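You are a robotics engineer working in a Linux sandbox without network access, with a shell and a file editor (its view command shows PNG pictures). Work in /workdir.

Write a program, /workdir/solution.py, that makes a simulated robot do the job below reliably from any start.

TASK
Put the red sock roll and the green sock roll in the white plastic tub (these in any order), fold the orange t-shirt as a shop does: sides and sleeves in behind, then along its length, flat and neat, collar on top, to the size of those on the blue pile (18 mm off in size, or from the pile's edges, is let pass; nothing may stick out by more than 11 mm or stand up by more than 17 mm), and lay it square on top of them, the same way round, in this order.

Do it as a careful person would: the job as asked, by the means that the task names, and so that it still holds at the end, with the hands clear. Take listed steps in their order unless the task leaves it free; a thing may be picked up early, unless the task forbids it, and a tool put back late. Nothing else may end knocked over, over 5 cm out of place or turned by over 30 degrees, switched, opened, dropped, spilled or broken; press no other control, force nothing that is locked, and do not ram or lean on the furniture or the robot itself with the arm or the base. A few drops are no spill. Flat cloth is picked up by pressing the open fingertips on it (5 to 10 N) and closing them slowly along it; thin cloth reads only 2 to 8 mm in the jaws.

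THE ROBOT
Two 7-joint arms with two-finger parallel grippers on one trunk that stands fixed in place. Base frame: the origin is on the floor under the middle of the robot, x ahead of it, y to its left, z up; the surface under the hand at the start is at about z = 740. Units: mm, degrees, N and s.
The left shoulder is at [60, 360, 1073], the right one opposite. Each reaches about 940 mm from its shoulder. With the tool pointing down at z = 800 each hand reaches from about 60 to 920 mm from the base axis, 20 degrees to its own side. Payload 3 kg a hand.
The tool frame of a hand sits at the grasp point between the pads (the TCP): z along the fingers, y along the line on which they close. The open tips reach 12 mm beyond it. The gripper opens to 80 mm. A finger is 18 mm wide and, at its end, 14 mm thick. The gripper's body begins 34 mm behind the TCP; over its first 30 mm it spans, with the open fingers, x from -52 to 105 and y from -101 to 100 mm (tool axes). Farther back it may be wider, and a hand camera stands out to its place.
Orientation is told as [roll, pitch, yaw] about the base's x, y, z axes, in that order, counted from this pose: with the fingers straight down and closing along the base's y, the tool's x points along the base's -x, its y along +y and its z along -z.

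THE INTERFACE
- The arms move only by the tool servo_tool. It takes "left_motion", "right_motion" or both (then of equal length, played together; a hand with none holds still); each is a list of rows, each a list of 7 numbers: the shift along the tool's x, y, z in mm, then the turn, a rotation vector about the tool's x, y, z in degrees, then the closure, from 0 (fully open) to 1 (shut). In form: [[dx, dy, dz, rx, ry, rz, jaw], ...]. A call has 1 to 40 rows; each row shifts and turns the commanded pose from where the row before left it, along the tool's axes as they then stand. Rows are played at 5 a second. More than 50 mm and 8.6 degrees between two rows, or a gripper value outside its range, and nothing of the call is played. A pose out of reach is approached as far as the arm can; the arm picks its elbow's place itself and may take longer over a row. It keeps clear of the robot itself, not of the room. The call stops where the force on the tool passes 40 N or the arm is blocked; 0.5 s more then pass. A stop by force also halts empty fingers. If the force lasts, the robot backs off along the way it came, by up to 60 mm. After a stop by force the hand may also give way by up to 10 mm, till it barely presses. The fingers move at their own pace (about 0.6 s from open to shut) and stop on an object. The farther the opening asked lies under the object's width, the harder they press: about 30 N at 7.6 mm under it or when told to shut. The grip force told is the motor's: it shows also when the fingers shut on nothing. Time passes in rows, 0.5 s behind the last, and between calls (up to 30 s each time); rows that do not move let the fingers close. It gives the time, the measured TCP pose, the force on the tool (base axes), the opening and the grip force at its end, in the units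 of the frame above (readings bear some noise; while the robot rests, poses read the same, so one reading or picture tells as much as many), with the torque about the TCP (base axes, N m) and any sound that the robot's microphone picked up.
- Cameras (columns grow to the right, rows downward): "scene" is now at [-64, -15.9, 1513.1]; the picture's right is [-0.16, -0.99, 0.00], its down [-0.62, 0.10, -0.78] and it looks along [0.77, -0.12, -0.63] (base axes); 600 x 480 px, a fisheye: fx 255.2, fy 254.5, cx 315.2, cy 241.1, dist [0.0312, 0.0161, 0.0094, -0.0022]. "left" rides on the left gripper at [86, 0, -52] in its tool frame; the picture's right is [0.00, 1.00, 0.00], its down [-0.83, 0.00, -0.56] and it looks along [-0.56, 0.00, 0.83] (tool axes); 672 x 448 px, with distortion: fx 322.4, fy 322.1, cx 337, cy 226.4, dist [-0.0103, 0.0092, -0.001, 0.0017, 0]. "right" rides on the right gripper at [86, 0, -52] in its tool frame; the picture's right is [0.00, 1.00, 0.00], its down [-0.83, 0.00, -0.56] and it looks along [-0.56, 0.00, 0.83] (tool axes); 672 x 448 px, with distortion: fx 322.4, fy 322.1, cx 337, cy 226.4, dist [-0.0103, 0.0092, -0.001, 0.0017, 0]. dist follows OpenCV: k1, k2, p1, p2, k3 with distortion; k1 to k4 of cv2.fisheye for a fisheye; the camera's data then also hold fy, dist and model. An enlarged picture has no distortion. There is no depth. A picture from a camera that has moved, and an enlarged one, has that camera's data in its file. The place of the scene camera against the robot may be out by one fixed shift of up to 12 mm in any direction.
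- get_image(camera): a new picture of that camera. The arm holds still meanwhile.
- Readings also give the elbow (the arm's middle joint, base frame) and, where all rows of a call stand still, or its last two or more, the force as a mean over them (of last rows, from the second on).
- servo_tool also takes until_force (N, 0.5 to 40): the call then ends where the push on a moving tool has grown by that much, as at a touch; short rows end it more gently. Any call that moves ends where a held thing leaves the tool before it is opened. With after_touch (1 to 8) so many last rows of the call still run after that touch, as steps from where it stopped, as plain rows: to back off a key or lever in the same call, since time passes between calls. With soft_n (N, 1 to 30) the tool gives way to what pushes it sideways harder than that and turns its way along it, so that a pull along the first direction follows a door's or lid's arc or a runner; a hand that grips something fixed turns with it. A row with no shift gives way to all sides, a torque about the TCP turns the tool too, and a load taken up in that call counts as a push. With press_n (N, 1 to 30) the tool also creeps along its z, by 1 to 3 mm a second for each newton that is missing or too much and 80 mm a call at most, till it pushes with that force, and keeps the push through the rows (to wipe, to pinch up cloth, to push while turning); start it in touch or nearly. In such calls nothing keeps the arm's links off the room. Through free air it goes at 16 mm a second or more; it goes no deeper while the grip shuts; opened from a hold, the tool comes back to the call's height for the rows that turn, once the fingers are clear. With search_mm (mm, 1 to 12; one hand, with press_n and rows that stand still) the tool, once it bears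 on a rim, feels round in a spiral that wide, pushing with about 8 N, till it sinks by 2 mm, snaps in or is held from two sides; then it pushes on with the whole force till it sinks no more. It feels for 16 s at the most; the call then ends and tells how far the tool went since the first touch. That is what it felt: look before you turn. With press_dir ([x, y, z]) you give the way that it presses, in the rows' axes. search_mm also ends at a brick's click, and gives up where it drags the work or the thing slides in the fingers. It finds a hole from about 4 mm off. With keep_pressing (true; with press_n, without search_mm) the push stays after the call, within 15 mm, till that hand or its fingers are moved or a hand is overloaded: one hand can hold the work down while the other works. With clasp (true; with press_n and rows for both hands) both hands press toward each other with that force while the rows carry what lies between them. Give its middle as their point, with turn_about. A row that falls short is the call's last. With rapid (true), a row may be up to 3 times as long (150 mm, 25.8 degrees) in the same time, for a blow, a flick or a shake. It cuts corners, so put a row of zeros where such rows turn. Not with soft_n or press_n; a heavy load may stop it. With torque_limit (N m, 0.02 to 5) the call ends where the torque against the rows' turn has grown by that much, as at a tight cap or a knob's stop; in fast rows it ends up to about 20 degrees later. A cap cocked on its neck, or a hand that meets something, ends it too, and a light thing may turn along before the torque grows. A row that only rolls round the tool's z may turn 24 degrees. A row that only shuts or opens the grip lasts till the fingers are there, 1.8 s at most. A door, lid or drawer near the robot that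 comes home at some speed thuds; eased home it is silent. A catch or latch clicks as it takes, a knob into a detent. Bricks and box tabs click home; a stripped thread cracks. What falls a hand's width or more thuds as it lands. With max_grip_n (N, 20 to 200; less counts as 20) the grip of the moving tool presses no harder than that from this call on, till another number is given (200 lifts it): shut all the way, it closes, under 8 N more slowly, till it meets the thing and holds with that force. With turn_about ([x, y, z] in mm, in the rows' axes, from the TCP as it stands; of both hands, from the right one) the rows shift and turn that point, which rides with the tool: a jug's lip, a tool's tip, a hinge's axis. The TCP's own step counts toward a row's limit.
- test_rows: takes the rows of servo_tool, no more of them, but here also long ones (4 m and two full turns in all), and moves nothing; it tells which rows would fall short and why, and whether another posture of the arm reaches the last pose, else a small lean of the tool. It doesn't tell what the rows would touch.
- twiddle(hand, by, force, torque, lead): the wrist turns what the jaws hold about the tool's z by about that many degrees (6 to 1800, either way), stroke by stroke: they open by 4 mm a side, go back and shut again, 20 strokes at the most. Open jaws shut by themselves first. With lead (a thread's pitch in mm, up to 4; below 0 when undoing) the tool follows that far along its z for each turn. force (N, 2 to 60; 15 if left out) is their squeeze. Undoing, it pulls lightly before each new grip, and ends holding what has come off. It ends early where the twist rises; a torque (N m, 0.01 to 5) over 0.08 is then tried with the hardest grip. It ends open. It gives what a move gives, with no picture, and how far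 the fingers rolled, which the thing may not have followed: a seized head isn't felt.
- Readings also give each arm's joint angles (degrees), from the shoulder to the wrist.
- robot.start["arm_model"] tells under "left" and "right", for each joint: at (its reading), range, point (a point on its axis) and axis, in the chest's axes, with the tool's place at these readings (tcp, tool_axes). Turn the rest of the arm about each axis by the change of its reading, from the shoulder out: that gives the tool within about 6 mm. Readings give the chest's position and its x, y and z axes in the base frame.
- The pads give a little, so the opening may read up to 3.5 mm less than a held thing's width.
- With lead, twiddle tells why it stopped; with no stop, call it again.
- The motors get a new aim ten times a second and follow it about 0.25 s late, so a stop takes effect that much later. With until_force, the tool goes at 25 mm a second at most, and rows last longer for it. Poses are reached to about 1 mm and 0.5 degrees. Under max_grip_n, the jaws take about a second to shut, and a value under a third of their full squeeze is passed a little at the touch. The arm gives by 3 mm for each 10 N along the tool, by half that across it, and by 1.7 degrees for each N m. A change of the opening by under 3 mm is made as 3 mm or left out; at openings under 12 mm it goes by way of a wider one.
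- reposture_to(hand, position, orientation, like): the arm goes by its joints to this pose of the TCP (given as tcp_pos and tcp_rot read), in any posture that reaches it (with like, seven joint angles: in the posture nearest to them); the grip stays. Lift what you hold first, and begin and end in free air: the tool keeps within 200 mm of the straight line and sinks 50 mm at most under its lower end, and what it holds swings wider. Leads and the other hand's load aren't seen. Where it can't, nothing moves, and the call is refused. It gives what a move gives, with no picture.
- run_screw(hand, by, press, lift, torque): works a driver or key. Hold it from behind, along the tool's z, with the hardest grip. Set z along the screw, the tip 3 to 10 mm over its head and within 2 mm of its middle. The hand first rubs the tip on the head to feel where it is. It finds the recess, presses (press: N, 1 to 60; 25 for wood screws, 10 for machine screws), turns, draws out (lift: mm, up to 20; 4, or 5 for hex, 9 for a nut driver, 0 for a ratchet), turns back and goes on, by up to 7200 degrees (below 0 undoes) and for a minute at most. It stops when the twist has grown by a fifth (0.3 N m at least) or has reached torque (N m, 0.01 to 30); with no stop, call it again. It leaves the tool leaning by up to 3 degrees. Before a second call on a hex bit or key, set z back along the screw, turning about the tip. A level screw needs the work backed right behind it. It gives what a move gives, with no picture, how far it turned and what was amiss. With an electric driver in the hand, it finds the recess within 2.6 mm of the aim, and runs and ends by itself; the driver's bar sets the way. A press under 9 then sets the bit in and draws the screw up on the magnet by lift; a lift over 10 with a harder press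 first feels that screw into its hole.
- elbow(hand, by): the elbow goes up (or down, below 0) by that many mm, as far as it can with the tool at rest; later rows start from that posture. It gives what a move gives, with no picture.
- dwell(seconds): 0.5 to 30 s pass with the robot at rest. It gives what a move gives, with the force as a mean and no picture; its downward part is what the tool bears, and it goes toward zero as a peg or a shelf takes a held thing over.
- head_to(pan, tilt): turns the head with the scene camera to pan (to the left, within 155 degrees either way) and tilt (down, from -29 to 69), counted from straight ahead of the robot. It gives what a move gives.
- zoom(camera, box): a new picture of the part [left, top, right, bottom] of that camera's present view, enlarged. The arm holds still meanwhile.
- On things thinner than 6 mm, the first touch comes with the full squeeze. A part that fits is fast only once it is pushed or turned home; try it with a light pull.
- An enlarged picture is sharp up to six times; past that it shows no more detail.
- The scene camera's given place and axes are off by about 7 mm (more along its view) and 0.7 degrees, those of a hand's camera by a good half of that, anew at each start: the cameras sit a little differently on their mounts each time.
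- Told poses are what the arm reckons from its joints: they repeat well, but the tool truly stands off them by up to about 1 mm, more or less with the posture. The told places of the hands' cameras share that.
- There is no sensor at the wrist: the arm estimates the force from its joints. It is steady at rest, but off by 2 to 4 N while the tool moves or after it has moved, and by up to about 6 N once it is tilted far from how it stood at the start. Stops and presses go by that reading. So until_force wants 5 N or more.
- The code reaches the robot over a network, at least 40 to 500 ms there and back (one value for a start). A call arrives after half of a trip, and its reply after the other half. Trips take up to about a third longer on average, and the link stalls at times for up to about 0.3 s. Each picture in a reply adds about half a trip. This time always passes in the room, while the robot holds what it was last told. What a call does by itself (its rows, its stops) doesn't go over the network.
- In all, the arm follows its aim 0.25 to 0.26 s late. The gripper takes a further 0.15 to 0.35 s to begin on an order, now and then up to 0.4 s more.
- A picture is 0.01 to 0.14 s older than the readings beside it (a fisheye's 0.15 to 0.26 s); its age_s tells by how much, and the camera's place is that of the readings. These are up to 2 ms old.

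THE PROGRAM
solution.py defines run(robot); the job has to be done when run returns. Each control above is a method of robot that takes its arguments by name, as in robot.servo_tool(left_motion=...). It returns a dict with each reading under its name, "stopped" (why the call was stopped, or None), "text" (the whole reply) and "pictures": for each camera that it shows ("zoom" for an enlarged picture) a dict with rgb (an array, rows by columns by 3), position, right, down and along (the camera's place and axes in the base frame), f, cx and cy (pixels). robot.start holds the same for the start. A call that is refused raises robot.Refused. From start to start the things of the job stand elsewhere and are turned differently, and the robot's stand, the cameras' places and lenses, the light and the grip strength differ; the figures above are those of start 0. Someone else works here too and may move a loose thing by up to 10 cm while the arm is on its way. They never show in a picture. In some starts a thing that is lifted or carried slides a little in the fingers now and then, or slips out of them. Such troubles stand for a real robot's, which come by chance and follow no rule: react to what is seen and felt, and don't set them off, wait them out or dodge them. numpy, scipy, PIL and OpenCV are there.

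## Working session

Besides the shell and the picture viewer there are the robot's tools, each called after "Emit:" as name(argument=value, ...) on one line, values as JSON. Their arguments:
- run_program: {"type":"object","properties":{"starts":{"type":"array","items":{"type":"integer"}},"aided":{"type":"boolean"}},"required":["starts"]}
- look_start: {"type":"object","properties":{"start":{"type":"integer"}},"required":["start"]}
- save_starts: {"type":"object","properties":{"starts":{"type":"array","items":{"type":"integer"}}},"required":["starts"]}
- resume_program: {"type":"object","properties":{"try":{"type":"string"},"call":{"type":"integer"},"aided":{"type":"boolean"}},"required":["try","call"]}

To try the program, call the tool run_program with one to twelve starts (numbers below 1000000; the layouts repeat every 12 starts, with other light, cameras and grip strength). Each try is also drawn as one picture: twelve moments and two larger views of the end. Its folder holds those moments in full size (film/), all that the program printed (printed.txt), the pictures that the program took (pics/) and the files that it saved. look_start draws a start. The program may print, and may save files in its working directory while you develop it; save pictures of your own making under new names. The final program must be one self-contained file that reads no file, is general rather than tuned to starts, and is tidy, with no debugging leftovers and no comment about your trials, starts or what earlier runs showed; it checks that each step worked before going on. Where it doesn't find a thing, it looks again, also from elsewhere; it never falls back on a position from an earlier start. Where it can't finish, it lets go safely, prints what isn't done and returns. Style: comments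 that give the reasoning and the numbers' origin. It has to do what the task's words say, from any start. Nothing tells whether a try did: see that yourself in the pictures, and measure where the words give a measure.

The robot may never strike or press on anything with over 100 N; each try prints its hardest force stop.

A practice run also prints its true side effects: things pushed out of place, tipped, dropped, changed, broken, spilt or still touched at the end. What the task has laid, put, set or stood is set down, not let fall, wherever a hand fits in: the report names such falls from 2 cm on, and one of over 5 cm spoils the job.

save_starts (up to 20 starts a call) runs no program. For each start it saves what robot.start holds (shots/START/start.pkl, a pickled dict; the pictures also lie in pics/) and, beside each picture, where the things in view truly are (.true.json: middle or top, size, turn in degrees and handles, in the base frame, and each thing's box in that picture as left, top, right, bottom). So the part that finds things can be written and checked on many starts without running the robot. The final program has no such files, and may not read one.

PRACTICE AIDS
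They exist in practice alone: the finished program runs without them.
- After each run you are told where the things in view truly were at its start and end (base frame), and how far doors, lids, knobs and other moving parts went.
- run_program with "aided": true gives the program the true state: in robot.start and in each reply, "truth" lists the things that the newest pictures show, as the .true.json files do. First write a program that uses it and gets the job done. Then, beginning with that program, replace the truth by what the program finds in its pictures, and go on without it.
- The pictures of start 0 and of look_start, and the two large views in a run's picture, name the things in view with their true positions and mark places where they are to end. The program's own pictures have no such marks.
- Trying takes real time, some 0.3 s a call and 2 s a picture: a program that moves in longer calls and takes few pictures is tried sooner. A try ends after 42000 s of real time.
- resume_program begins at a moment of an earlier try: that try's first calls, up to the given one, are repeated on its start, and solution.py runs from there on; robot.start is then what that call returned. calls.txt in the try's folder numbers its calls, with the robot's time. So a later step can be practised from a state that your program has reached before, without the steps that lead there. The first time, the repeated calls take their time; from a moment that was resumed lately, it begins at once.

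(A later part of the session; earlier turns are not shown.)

View /workdir/view/a.png

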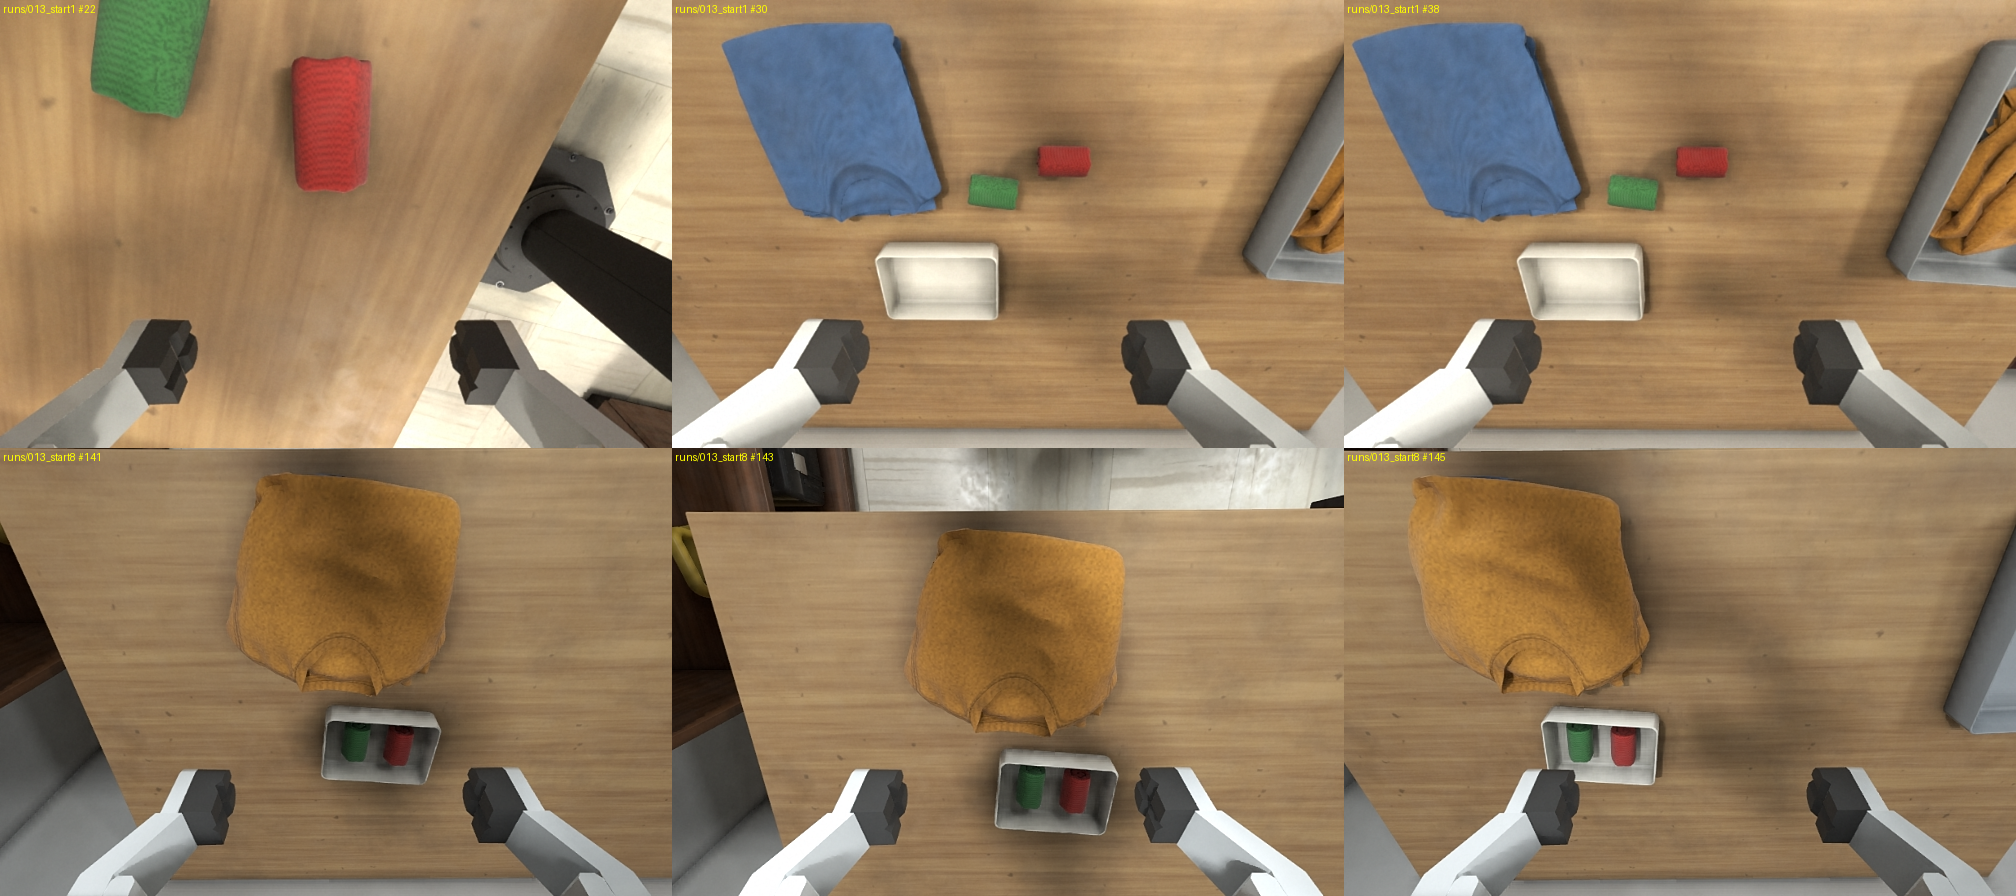

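```bash
cd /workdir && ls src && wc -l src/*.py && cat src/a_head.py src/b_arms.py
```

```text
a_head.py
b_arms.py
base0.py
c_vision.py
d_cell.py
e_socks.py
f_outline.py
g_cloth.py
h_open.py
i_fold.py
spy.py
starts.py
state.py
x1.py
x10.py
x2.py
x3.py
x4.py
x5.py
x6.py
x7.py
x8.py
x9.py
    70 src/a_head.py
   169 src/b_arms.py
   117 src/base0.py
   233 src/c_vision.py
   126 src/d_cell.py
   106 src/e_socks.py
   126 src/f_outline.py
    99 src/g_cloth.py
   185 src/h_open.py
   118 src/i_fold.py
    64 src/spy.py
     1 src/starts.py
     3 src/state.py
    16 src/x1.py
    49 src/x10.py
    19 src/x2.py
    36 src/x3.py
    58 src/x4.py
    32 src/x5.py
    43 src/x6.py
    45 src/x7.py
    47 src/x8.py
    74 src/x9.py
  1836 total
"""Put two sock rolls in the tub, fold the orange t-shirt and lay it on the blue pile."""
import cv2
import numpy as np
from scipy.ndimage import binary_fill_holes, map_coordinates
from scipy.optimize import least_squares
from scipy.spatial.transform import Rotation

HANDS = ("left", "right")
OTHER = {"left": "right", "right": "left"}
SIDE = {"left": 1.0, "right": -1.0}           # sign of the arm's side along the base's y

TABLE = 740.0                                 # height of the top, from the robot's description
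TIPS = 12.0                                   # the finger tips reach this far beyond the TCP
SHUT = 0.0                                    # jaw openings are given in mm throughout
OPEN = 80.0


class Trouble(Exception):
    """A step did not work and there is no safe way to go on with it."""


class Lost(Exception):
    """The shirt is out of reach for good."""


def unit(v):
    v = np.asarray(v, float)
    return v / (np.linalg.norm(v) + 1e-9)


def heading(degrees):
    return np.array([np.cos(np.radians(degrees)), np.sin(np.radians(degrees))])


def bearing(v):
    return float(np.degrees(np.arctan2(v[1], v[0])))


def across(v):
    """The flat vector a quarter turn to the left of v."""
    return np.array([-v[1], v[0]], float)


def wrap(degrees, period=360.0):
    return (degrees + period / 2) % period - period / 2


class Box:
    """An upright box on the table: middle, bearing of its length, length, width, top height."""

    def __init__(self, middle, turn, length, width, top):
        self.middle, self.turn = np.asarray(middle, float), turn
        self.length, self.width, self.top = length, width, top

    def moved(self, middle, turn):
        return Box(middle, turn, self.length, self.width, self.top)

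    def local(self, points):
        d = np.asarray(points, float)[..., :2] - self.middle
        return d @ heading(self.turn), d @ across(heading(self.turn))

    def gap(self, points):
        """Flat distance of points from the box, below zero inside it."""
        a, b = self.local(points)
        a, b = np.abs(a) - self.length / 2, np.abs(b) - self.width / 2
        return np.hypot(np.maximum(a, 0), np.maximum(b, 0)) + np.minimum(np.maximum(a, b), 0)

    def corners(self):
        a, b = heading(self.turn) * self.length / 2, across(heading(self.turn)) * self.width / 2
        return self.middle + np.array([a + b, a - b, -a - b, -a + b])


# ---------------------------------------------------------------- arms
# A pose is [x, y, z, yaw, lean x, lean y, opening]. The place is that between the finger tips.
# The fingers point down, are turned by yaw about the vertical, and their tips are then swung by
# the lean (degrees) toward that flat direction. Unlike a rotation matrix this keeps count of
# which way round the wrist is wound. The camera is on the side opposite to heading(yaw).

DOWN = np.diag([-1.0, 1.0, -1.0])             # tool axes with the fingers down and yaw 0
ROW_SHIFT, ROW_TURN = 47.0, 8.3               # just under the limits of a row, 50 mm and 8.6 degrees
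# From the arm model: the wrist centre lies 219 mm behind the tips and 88 mm to the side, and is
# 719 mm from the shoulder with the elbow straight. The margin keeps the elbow a little bent.
WRIST_BACK, WRIST_ASIDE, WRIST_REACH = 219.0, 88.0, 706.0


def shoulder(hand):
    return np.array([60.0, 360.0 * SIDE[hand], 1073.0])


def pose(xy, z, yaw=0.0, opening=OPEN, lean=(0.0, 0.0)):
    return np.array([xy[0], xy[1], z, yaw, lean[0], lean[1], opening], float)


def changed(p, xy=None, z=None, yaw=None, opening=None, lean=None):
    """A copy of pose p with the named parts replaced."""
    return pose(p[:2] if xy is None else xy, p[2] if z is None else z, p[3] if yaw is None else yaw,
                p[6] if opening is None else opening, p[4:6] if lean is None else lean)


def swing(lean):
    return Rotation.from_rotvec([lean[1], -lean[0], 0.0], degrees=True).as_matrix()


def tool_axes(p):
    return swing(p[4:6]) @ Rotation.from_euler("z", p[3], degrees=True).as_matrix() @ DOWN


def tcp(p):
    return p[:3] - TIPS * tool_axes(p)[:, 2]


def wrist_distance(hand, p):
    along = tool_axes(p)[:, 2]
    out = p[:3] - WRIST_BACK * along - shoulder(hand)
    return np.linalg.norm(out - WRIST_ASIDE * unit(out - (out @ along) * along))


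def reachable(hand, p):
    """Pose p, leaned away from the shoulder as the arm's length needs, with the gripper's body off the table."""
    away = unit(p[:2] - shoulder(hand)[:2])
    for extra in range(71):
        q = changed(p, lean=p[4:6] + extra * away)
        if wrist_distance(hand, q) <= WRIST_REACH:
            return changed(q, z=q[2] + max(0.0, TABLE + 4 - body_points(q)[:, 2].min()))
    raise Trouble("the %s hand cannot reach %s" % (hand, np.round(p[:3])))


def yaw_fits(hand, xy, yaw):
    """The last joint turns 209 degrees one way and 119 the other, counted from the arm's plane."""
    turn = (yaw - bearing(np.asarray(xy) - shoulder(hand)[:2])) * SIDE[hand]
    return -197.0 < turn < 107.0


# The underside of the gripper's body and of its camera, in the tool's axes.
BODY = np.array([(x, y, -34.0) for x in (-34, 0, 34) for y in np.linspace(-101, 101, 9)]
                + [(-52, y, -50.0) for y in (-40, 0, 40)]
                + [(x, y, -34.0) for x in (65, 85, 105) for y in (-25, 0, 25)])


def body_points(p):
    return tcp(p) + BODY @ tool_axes(p).T


def clearance(p, boxes):
    """Least distance of the hand, but for its tips, from the table and from the boxes on it."""
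    fingers = [(x, s * (p[6] / 2 + d), z) for x in (-10, 10) for s in (-1, 1) for d, z in ((16, 0.0), (32, -22.0))]
    points = tcp(p) + np.vstack([BODY, fingers]) @ tool_axes(p).T
    least = points[:, 2].min() - TABLE
    for box in boxes:
        least = min(least, np.maximum(box.gap(points), points[:, 2] - box.top).min())
    return least


class Arms:
    """Moves both hands through poses given in the base frame."""

    def __init__(self, robot):
        self.robot = robot
        self.now = robot.start
        self.yaw = {h: 0.0 for h in HANDS}
        self.opening = {h: min(self.width(h), OPEN) for h in HANDS}

    def width(self, hand):
        return self.now[hand + "_width"]

    def force(self, hand):
        return np.array(self.now[hand + "_ft_force"], float)

    def holds(self, hand):
        """Cloth reads 2 to 8 mm in shut jaws, empty ones read 0."""
        return self.opening[hand] == SHUT and self.width(hand) > 0.8

    def at(self, hand):
        """The measured pose, with the opening last asked for."""
        axes = Rotation.from_euler("xyz", self.now[hand + "_tcp_rot"], degrees=True).as_matrix() @ DOWN
        lean = unit(axes[:2, 2]) * np.degrees(np.arccos(np.clip(-axes[2, 2], -1, 1)))
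        yaw = bearing((swing(lean).T @ axes @ DOWN)[:2, 0])
        yaw = self.yaw[hand] + wrap(yaw - self.yaw[hand])
        return np.array([*(self.now[hand + "_tcp_pos"] + TIPS * axes[:, 2]), yaw, *lean, self.opening[hand]])

    def _rows(self, hand, poses):
        rows, last = [], self.at(hand)
        for p in poses:
            axes = tool_axes(last)
            turn = Rotation.from_matrix(axes.T @ tool_axes(p)).as_rotvec(degrees=True)
            rows.append([float(v) for v in (*(axes.T @ (tcp(p) - tcp(last))), *turn, np.clip(1 - p[6] / OPEN, 0, 1))])
            last = p
        return rows

    def _leg(self, begin, end, rows, speed):
        """Equal steps for all hands from one set of poses to the next, each within a row's limits."""
        for hand in begin:
            rows = max(rows, int(np.ceil(np.linalg.norm(end[hand][:3] - begin[hand][:3]) / speed)))
        while True:
            steps = {}
            for hand in begin:
                line = [begin[hand] + (end[hand] - begin[hand]) * k / rows for k in range(rows + 1)]
                steps[hand] = [line[0]] + [reachable(hand, p) for p in line[1:]]
            turn = max(np.degrees(Rotation.from_matrix(tool_axes(p).T @ tool_axes(q)).magnitude())
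                       for s in steps.values() for p, q in zip(s, s[1:]))
            wound = max(abs(end[h][3] - begin[h][3]) / rows for h in begin)
            if max(turn, wound) <= ROW_TURN or rows > 60:
                return {hand: s[1:] for hand, s in steps.items()}
            rows += 1

    def go(self, *legs, **options):
        """Play legs, each {hand: pose} with an optional "speed" (mm a row) or least number of "rows".

        A hand that a leg does not name stays where it is. Returns False if a call was cut short.
        """
        hands = [h for h in HANDS if any(h in leg for leg in legs)]
        path = {h: [] for h in hands}
        last = {h: self.at(h) for h in hands}
        for leg in legs:
            end = {h: leg.get(h, last[h]) for h in hands}
            steps = self._leg(last, end, leg.get("rows", 1), leg.get("speed", ROW_SHIFT))
            for hand in hands:
                path[hand] += steps[hand]
                last[hand] = steps[hand][-1]
        for k in range(0, len(path[hands[0]]), 40):
            part = {h: path[h][k:k + 40] for h in hands}
            self.now = self.robot.servo_tool(**{h + "_motion": self._rows(h, part[h]) for h in hands}, **options)
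            off = {h: np.linalg.norm([tcp(p) - self.now[h + "_tcp_pos"] for p in part[h]], axis=1) for h in hands}
            cut = bool(self.now["stopped"]) or "out of reach" in self.now["text"]
            reached = int(np.argmin(sum(off.values()))) if cut else -1
            for hand in hands:
                self.yaw[hand], self.opening[hand] = part[hand][reached][3], round(part[hand][reached][6], 3)
            if cut:
                return False
        return True

    def must(self, *legs, **options):
        if not self.go(*legs, **options):
            raise Trouble("a move was cut short: %s" % (self.now["stopped"] or "out of reach"))

    def raise_elbows(self):
        """The elbows drift from move to move. At their highest they leave the most room between the arms."""
        for hand in HANDS:
            self.now = self.robot.elbow(hand=hand, by=200)
```

```bash
cd /workdir && cat src/c_vision.py src/d_cell.py
```

```text
# ---------------------------------------------------------------- seeing
# Pictures are redrawn as plans: views from straight above of a level plane, GRID mm to a pixel,
# with the far side up and the robot's left on the left.

GRID = 1.5
PLAN_X = 1270.0 - GRID * np.arange(560)
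PLAN_Y = 750.0 - GRID * np.arange(1060)


def project(picture, points):
    """Column and row at which points of the base frame appear in a picture."""
    d = np.asarray(points, float) - picture["position"]
    depth = np.maximum(d @ picture["along"], 1e-6)
    x, y = d @ picture["right"] / depth, d @ picture["down"] / depth
    if picture.get("model") == "fisheye":
        r = np.hypot(x, y) + 1e-9
        t, k = np.arctan(r), picture["dist"]
        s = t * (1 + k[0] * t ** 2 + k[1] * t ** 4 + k[2] * t ** 6 + k[3] * t ** 8) / r
        x, y = x * s, y * s
    elif "dist" in picture:
        k1, k2, p1, p2, k3 = picture["dist"]
        r2 = np.minimum(x * x + y * y, 4.0)
        s = 1 + k1 * r2 + k2 * r2 ** 2 + k3 * r2 ** 3
        x, y = (x * s + 2 * p1 * x * y + p2 * (r2 + 2 * x * x), y * s + p1 * (r2 + 2 * y * y) + 2 * p2 * x * y)
    return picture["cx"] + picture["f"] * x, picture["cy"] + picture.get("fy", picture["f"]) * y


def to_base(rows, columns):
    return np.stack([PLAN_X[0] - GRID * np.asarray(rows), PLAN_Y[0] - GRID * np.asarray(columns)], -1)


def to_plan(points):
    """Column and row in a plan of flat points."""
    points = np.asarray(points, float)
    return np.stack([(PLAN_Y[0] - points[..., 1]) / GRID, (PLAN_X[0] - points[..., 0]) / GRID], -1)


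def plan(picture, z, layer):
    """A layer (an array the size of the picture) redrawn on the level plane at height z."""
    grid = np.stack(np.broadcast_arrays(PLAN_X[:, None], PLAN_Y[None, :], z), -1).astype(np.float32)
    u, v = project(picture, grid)
    return cv2.remap(layer, u.astype(np.float32), v.astype(np.float32), cv2.INTER_LINEAR)


def unhidden(picture):
    """Pixels of a hand camera that its own open fingers, low on both sides, cannot cover."""
    v, u = np.indices(picture["rgb"].shape[:2])
    down, aside = (v - picture["cy"]) / picture["f"], np.abs(u - picture["cx"]) / picture["f"]
    return (down < 0.245) | (aside < 0.32) | (aside > 0.4 + down)


def tints(picture):
    """Log red/green, log blue/green and log brightness, each less that of the wooden top.

    Ratios do not change in a shadow, and taking the wood's off removes the camera's colour cast.
    """
    logs = np.log(cv2.GaussianBlur(picture["rgb"], (0, 0), 0.7).astype(np.float32) + 3)
    t = np.dstack([logs[..., 0] - logs[..., 1], logs[..., 2] - logs[..., 1], logs[..., 1]])
    # The wood is sought among the pixels that show the plane of the top within the arms' reach.
    # Under all casts its ratios lie near 0.22 and -0.33, so the search starts there.
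    u, v = project(picture, np.mgrid[560:1100:6, -450:350:6, TABLE:TABLE + 1].reshape(3, -1).T)
    seen = (u >= 0) & (u < t.shape[1]) & (v >= 0) & (v < t.shape[0])
    some, wood = t[v[seen].astype(int), u[seen].astype(int)], np.array([0.22, -0.33, 4.8])
    for spread in (0.13, 0.09, 0.06):
        near = (np.abs(some[:, :2] - wood[:2]).max(1) < spread) & (some[:, 2] > 4.0)
        if near.sum() > 50:
            wood = np.median(some[near], axis=0)
    return t - wood.astype(np.float32)


def coloured(picture, colour):
    """Mask of a colour. The bounds lie about half way between its tints and the wood's (0, 0)."""
    red, blue, light = np.moveaxis(tints(picture), -1, 0)
    if colour == "orange":                    # tints about (0.16, -0.41)
        mask = (red - blue > 0.27) & (blue < -0.14) & (red > -0.02) & (red < 0.45) & (light > -2.0)
    elif colour == "red":                     # (0.73, 0.23)
        mask = (red > 0.42) & (light > -1.8)
    elif colour == "green":                   # (-0.66, -0.15)
        mask = (red < -0.3) & (blue < 0.12) & (red + blue < -0.35) & (light > -1.8)
    elif colour == "blue":                    # (-0.48, 0.6), against grey as well
        mask = (blue - red > 0.72) & (blue > 0.35)
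    elif colour == "wood":
        mask = (np.abs(red) < 0.13) & (np.abs(blue) < 0.14) & (light > -1.0)
    else:                                     # white or grey, (-0.2, 0.25)
        mask = (blue - red > 0.2) & (blue - red < 0.72) & (blue > 0.08) & (light > -1.6)
    return mask.astype(np.float32)


def patches(mask, least):
    """The connected patches of a plan mask with at least that area (mm2), largest first."""
    count, labels, stats, _ = cv2.connectedComponentsWithStats(mask.astype(np.uint8), connectivity=4)
    order = sorted(range(1, count), key=lambda k: -stats[k, cv2.CC_STAT_AREA])
    return [labels == k for k in order if stats[k, cv2.CC_STAT_AREA] * GRID ** 2 >= least]


def points_of(mask):
    return to_base(*np.nonzero(mask))


def opened(mask, size):
    disc = cv2.getStructuringElement(cv2.MORPH_ELLIPSE, (size, size))
    return cv2.morphologyEx(mask.astype(np.uint8), cv2.MORPH_OPEN, disc) > 0


def box_round(points, top):
    middle, (a, b), turn = cv2.minAreaRect(points.astype(np.float32))
    return Box(middle, wrap(turn if a >= b else turn + 90, 180), max(a, b) + GRID, min(a, b) + GRID, top)


# colour, the lowest and highest level of its outline, its top, and its rough length and width
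THINGS = {
    "red sock roll": ("red", 754.0, 770.0, 785.0, 66.0, 46.0),
    "green sock roll": ("green", 754.0, 770.0, 785.0, 66.0, 46.0),
    "tub": ("grey", 750.0, 785.0, 785.0, 182.0, 129.0),
    "basket": ("grey", 750.0, 800.0, 800.0, 310.0, 234.0),
    "pile": ("blue", 750.0, 776.0, 781.0, 226.0, 205.0),
    "full pile": ("blue", 750.0, 790.0, 781.0, 240.0, 214.0),
}
# What lies in or on a thing belongs to its footprint.
CONTENTS = {"basket": ("orange",), "tub": ("red", "green"), "full pile": ("orange",)}


def find_box(picture, name, left_edge=np.inf):
    """The footprint of a thing that is wholly in view, or None.

    Redrawn at its top's height, a thing's sides smear toward the camera; redrawn at its foot's,
    away from it. What both plans share is the footprint. Past the table's left edge lies the room,
    which is as grey as the basket.
    """
    colour, low, high, top, length, width = THINGS[name]
    mask, clear = coloured(picture, colour), unhidden(picture).astype(np.float32)
    for content in CONTENTS.get(name, ()):
        mask = np.maximum(mask, cv2.dilate(coloured(picture, content), np.ones((5, 5))))
    shared = (plan(picture, low, mask * clear) > 0.5) & (plan(picture, high, mask * clear) > 0.5) & (PLAN_Y < left_edge)
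    unseen = np.minimum(plan(picture, low, clear), plan(picture, high, clear)) < 0.5
    unseen = cv2.dilate(unseen.astype(np.uint8), np.ones((5, 5))) > 0
    for patch in patches(opened(binary_fill_holes(shared), 19 if name == "basket" else 3), 0.45 * length * width):
        box = box_round(points_of(patch), top)
        # A thing that touches the edge of the view may be cut off, so its size must fit closely.
        allowed = 0.06 if (patch & unseen).any() else 0.15 if name == "basket" else 0.25
        if max(abs(box.length / length - 1), abs(box.width / width - 1)) < allowed:
            return box
    return None


def table_edges(picture):
    """The least x and the greatest y of the top, as far as the picture shows it."""
    top = points_of(patches(opened(plan(picture, TABLE, coloured(picture, "wood")) > 0.5, 7), 0.0)[0])
    return np.percentile(top[:, 0], 0.3) - GRID, np.percentile(top[:, 1], 99.85) + GRID


def remounted(picture, error):
    """The picture's camera data corrected by a mount error (shift in mm, turn in degrees; tool axes)."""
    tool = picture["tool"]
    turn = tool @ Rotation.from_rotvec(error[3:], degrees=True).as_matrix() @ tool.T
    return dict(picture, position=picture["position"] + tool @ error[:3],
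                **{axis: turn @ picture[axis] for axis in ("right", "down", "along")})


def wood_grain(picture):
    """The grain of the bare top in the plan, and where it can be trusted."""
    t = tints(picture)
    bare = (np.abs(t[..., :2]).max(-1) < 0.16) & unhidden(picture)
    bare = cv2.morphologyEx(bare.astype(np.uint8), cv2.MORPH_CLOSE, np.ones((3, 3)))
    light = plan(picture, TABLE, np.ascontiguousarray(t[..., 2]))
    trusted = cv2.erode((plan(picture, TABLE, bare.astype(np.float32)) > 0.9).astype(np.uint8), np.ones((13, 13)))
    return (cv2.GaussianBlur(light, (0, 0), 0.8) - cv2.GaussianBlur(light, (0, 0), 4.0)) * trusted, trusted


def grain_matches(first, second, half=22, search=18):
    """Pairs of flat points that show the same spot of grain in two plans, with how sharply they fit."""
    (grain, trusted), (other, also) = first, second
    share = cv2.blur((trusted & also).astype(np.float32), (2 * half + 1, 2 * half + 1))
    edge, pairs = half + search, []
    for i in range(edge, share.shape[0] - edge, half):
        for j in range(edge, share.shape[1] - edge, half):
            if share[i, j] < 0.9:
                continue
            score = cv2.matchTemplate(other[i - edge:i + edge + 1, j - edge:j + edge + 1],
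                                      grain[i - half:i + half + 1, j - half:j + half + 1], cv2.TM_CCORR_NORMED)
            r, c = np.unravel_index(np.argmax(score), score.shape)
            if score[r, c] < 0.4 or min(r, c) == 0 or max(r, c) == 2 * search:
                continue
            # A parabola through the peak gives its place between pixels and its sharpness.
            before, after = np.array([score[r - 1, c], score[r, c - 1]]), np.array([score[r + 1, c], score[r, c + 1]])
            bend = 2 * score[r, c] - before - after + 1e-6
            shift = np.array([r, c]) - search + (after - before) / (2 * bend)
            pairs.append((to_base(i, j), to_base(i + shift[0], j + shift[1]), np.sqrt(bend)))
    return pairs


def mount_errors(pictures):
    """Each hand camera's error on its mount, from views of the top with the wrists turned differently.

    The told places are off by about 4 mm and 0.4 degrees, which is over 10 mm on the table. The
    true mounts are those with which all views put each spot of grain in the same place.
    """
    part = {"left": slice(0, 6), "right": slice(6, 12)}
    likely = np.tile([4.0] * 3 + [0.4] * 3, 2)
    errors = np.zeros(12)
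    for search in (18, 5):
        views = [remounted(p, errors[part[p["hand"]]]) for p in pictures]
        grains = [wood_grain(v) for v in views]
        links = []
        for a in range(len(views)):
            for b in range(a):
                pairs = grain_matches(grains[a], grains[b], search=search)
                if pairs:
                    here, there, weight = map(np.array, zip(*pairs))
                    rays = [(np.c_[flat, np.full(len(flat), TABLE)] - views[k]["position"]) @ camera_axes(views[k])
                            for k, flat in ((a, here), (b, there))]
                    links.append((a, b, *rays, weight))
        if not links:
            break

        def misfit(trial):
            cameras = [remounted(p, trial[part[p["hand"]]]) for p in pictures]
            rest = [(on_table(cameras[a], ra) - on_table(cameras[b], rb)) * w * 3 for a, b, ra, rb, w in links]
            return np.concatenate([r.ravel() for r in rest] + [trial / likely])

        errors = least_squares(misfit, errors, loss="cauchy" if search < 10 else "soft_l1", x_scale=likely).x
    return {hand: errors[part[hand]] for hand in HANDS}


def camera_axes(picture):
    return np.stack([picture["right"], picture["down"], picture["along"]], 1)


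def on_table(picture, rays):
    rays = rays @ camera_axes(picture).T
    return picture["position"][:2] + rays[:, :2] * ((TABLE - picture["position"][2]) / rays[:, 2:])


# ---------------------------------------------------------------- the work place

CLEAR = TABLE + 115                           # tips at this height pass over all that is on the table


class Cell:
    """The robot at its table: its arms, its corrected cameras and what it has found there."""

    def __init__(self, robot):
        self.robot = robot
        self.arms = Arms(robot)
        self.errors = {h: np.zeros(6) for h in HANDS}
        self.boxes = {}                       # where the things are now
        self.home = {}                        # where those were that have been pushed aside
        self.front = None                     # x of the table's front edge
        self.left_edge = np.inf               # y of its left edge
        self.lane = None                      # y of the middle of the shirt when it lies open

    def picture(self, hand):
        raw = self.robot.get_image(camera=hand)["pictures"][hand]
        return remounted(dict(raw, hand=hand, tool=tool_axes(self.arms.at(hand))), self.errors[hand])

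    def parked(self, hand):
        """High on the hand's own side, out of the other's way."""
        return pose((500.0, 540.0 * SIDE[hand]), TABLE + 290)

    def viewpoint(self, hand, y, lean=-10.0):
        """Leaned back a little at this height, the camera sees from the table's front edge to x = 930."""
        y = np.clip(y * SIDE[hand], -100.0, 540.0) * SIDE[hand]
        return pose((670.0, y), TABLE + 363, lean=(lean, 0.0))

    def travel(self, **goals):
        """Take empty hands to poses in free air, rising first where they are low."""
        here = {h: self.arms.at(h) for h in goals}
        low = {h: changed(p, z=CLEAR) for h, p in here.items() if p[2] < CLEAR - 5}
        self.arms.must(*([low] if low else []), goals)

    def view(self, hand, y, lean=-10.0):
        goals, other = {hand: self.viewpoint(hand, y, lean)}, OTHER[hand]
        if abs(self.arms.at(other)[1] - goals[hand][1]) < 330 and not self.arms.holds(other):
            goals[other] = self.parked(other)
        self.travel(**goals)
        return self.picture(hand)

    def find(self, name, hand, picture=None):
        """Look for a thing: in the picture at hand, where it was last seen, then along the table."""
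        box = find_box(picture, name, self.left_edge) if picture else None
        places = [(hand, self.boxes[name].middle[1])] if name in self.boxes else []
        places += [(h, y * SIDE[h]) for h in (hand, OTHER[hand]) for y in (330.0, 130.0, 530.0)]
        for h, y in places:
            far = name == "tub" or name in self.boxes and self.boxes[name].middle[0] > 850
            for lean in (14.0, 26.0) if far else (-6.0, -16.0):
                box = box or find_box(self.view(h, y, lean), name, self.left_edge)
        if box is None:
            raise Trouble("the %s was not found" % name)
        self.boxes[name] = box
        return box

    def survey(self):
        """Calibrate both hand cameras on the bare middle of the table, then find its edges and the things."""
        pictures = []
        for hand in HANDS:
            side = SIDE[hand]
            for goal in (pose((640.0, 130.0 * side), TABLE + 358, 0.0, lean=(-10.0, 0.0)),
                         pose((660.0, 60.0 * side), TABLE + 218, -90.0 * side),
                         pose((705.0, 40.0 * side), TABLE + 248, -180.0 * side, lean=(25.0, 0.0))):
                self.arms.must({hand: goal, OTHER[hand]: self.parked(OTHER[hand])})
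                pictures.append(self.picture(hand))
        self.errors = mount_errors(pictures)
        self.front = table_edges(remounted(pictures[0], self.errors["left"]))[0]
        self.travel(**{h: self.viewpoint(h, 350.0 * SIDE[h], -6.0) for h in HANDS})
        picture = self.picture("left")
        self.left_edge = table_edges(picture)[1]
        self.find("basket", "left", picture)
        self.find("pile", "right", self.picture("right"))

    def obstacles(self):
        return [self.boxes[name] for name in ("basket", "pile", "tub") if name in self.boxes]

    def slide(self, name, hand, goal, contact, within):
        """Slide a thing until it is seen to be within that many mm of the box goal, or three times.

        contact(box, way, play) is the hand's pose against the box that moves it that way, or that
        many mm short of it. Both open fingers bear on the thing, 94 mm apart, so that it takes the
        hand's turn as well.
        """
        for _ in range(3):
            box = self.boxes[name]
            way = goal.middle - box.middle
            if np.linalg.norm(way) < within:
                break
            self.home.setdefault(name.split()[-1], box)
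            start = contact(box, way, 18.0)
            self.travel(**{hand: changed(start, z=CLEAR)})
            if self.arms.go({hand: changed(start, z=box.top + 12), "speed": 30}, {hand: start, "speed": 14}):
                stroke = {hand: contact(goal, way, 0.0), "speed": 22}
                # A light thing judders as it slides, which can trip the force stop on the way.
                if not self.arms.go({hand: contact(box, way, 0.0), "speed": 9}, stroke):
                    self.arms.go(stroke)
                here = self.arms.at(hand)
                self.arms.go({hand: changed(here, xy=here[:2] - 12 * unit(way))})
                self.boxes[name] = goal
            self.find(name, hand)
        return self.boxes[name]

    def move_basket(self, goal, within):
        """Push the empty basket away by its near wall, or draw it back by the inside of that wall."""
        def contact(box, way, play):
            # Half a finger is 9 mm. The tips reach 22 mm below the rim, so the body stays above it.
            beyond = -7 - play if way[0] > 0 else 20 + play
            return pose(box.middle + (beyond - box.length / 2) * heading(box.turn), box.top - 22, box.turn)

        return self.slide("basket", "left", goal, contact, within)

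    def move_pile(self, goal, within, name="pile"):
        """Push the pile sideways by its lower shirt, which carries what lies on it."""
        def contact(box, way, play):
            # The folded shirts narrow toward the fold, so their sides slant by about 4 degrees.
            # The lean keeps all but the tips off the upper layers.
            side = np.sign(way[1])
            inward = side * across(heading(box.turn - 4 * side))
            return pose(box.middle - (112 + play) * inward, TABLE + 11, box.turn + 90 - 4 * side, OPEN, (15 if side > 0 else 25) * inward)

        return self.slide(name, "right", goal, contact, within)
```

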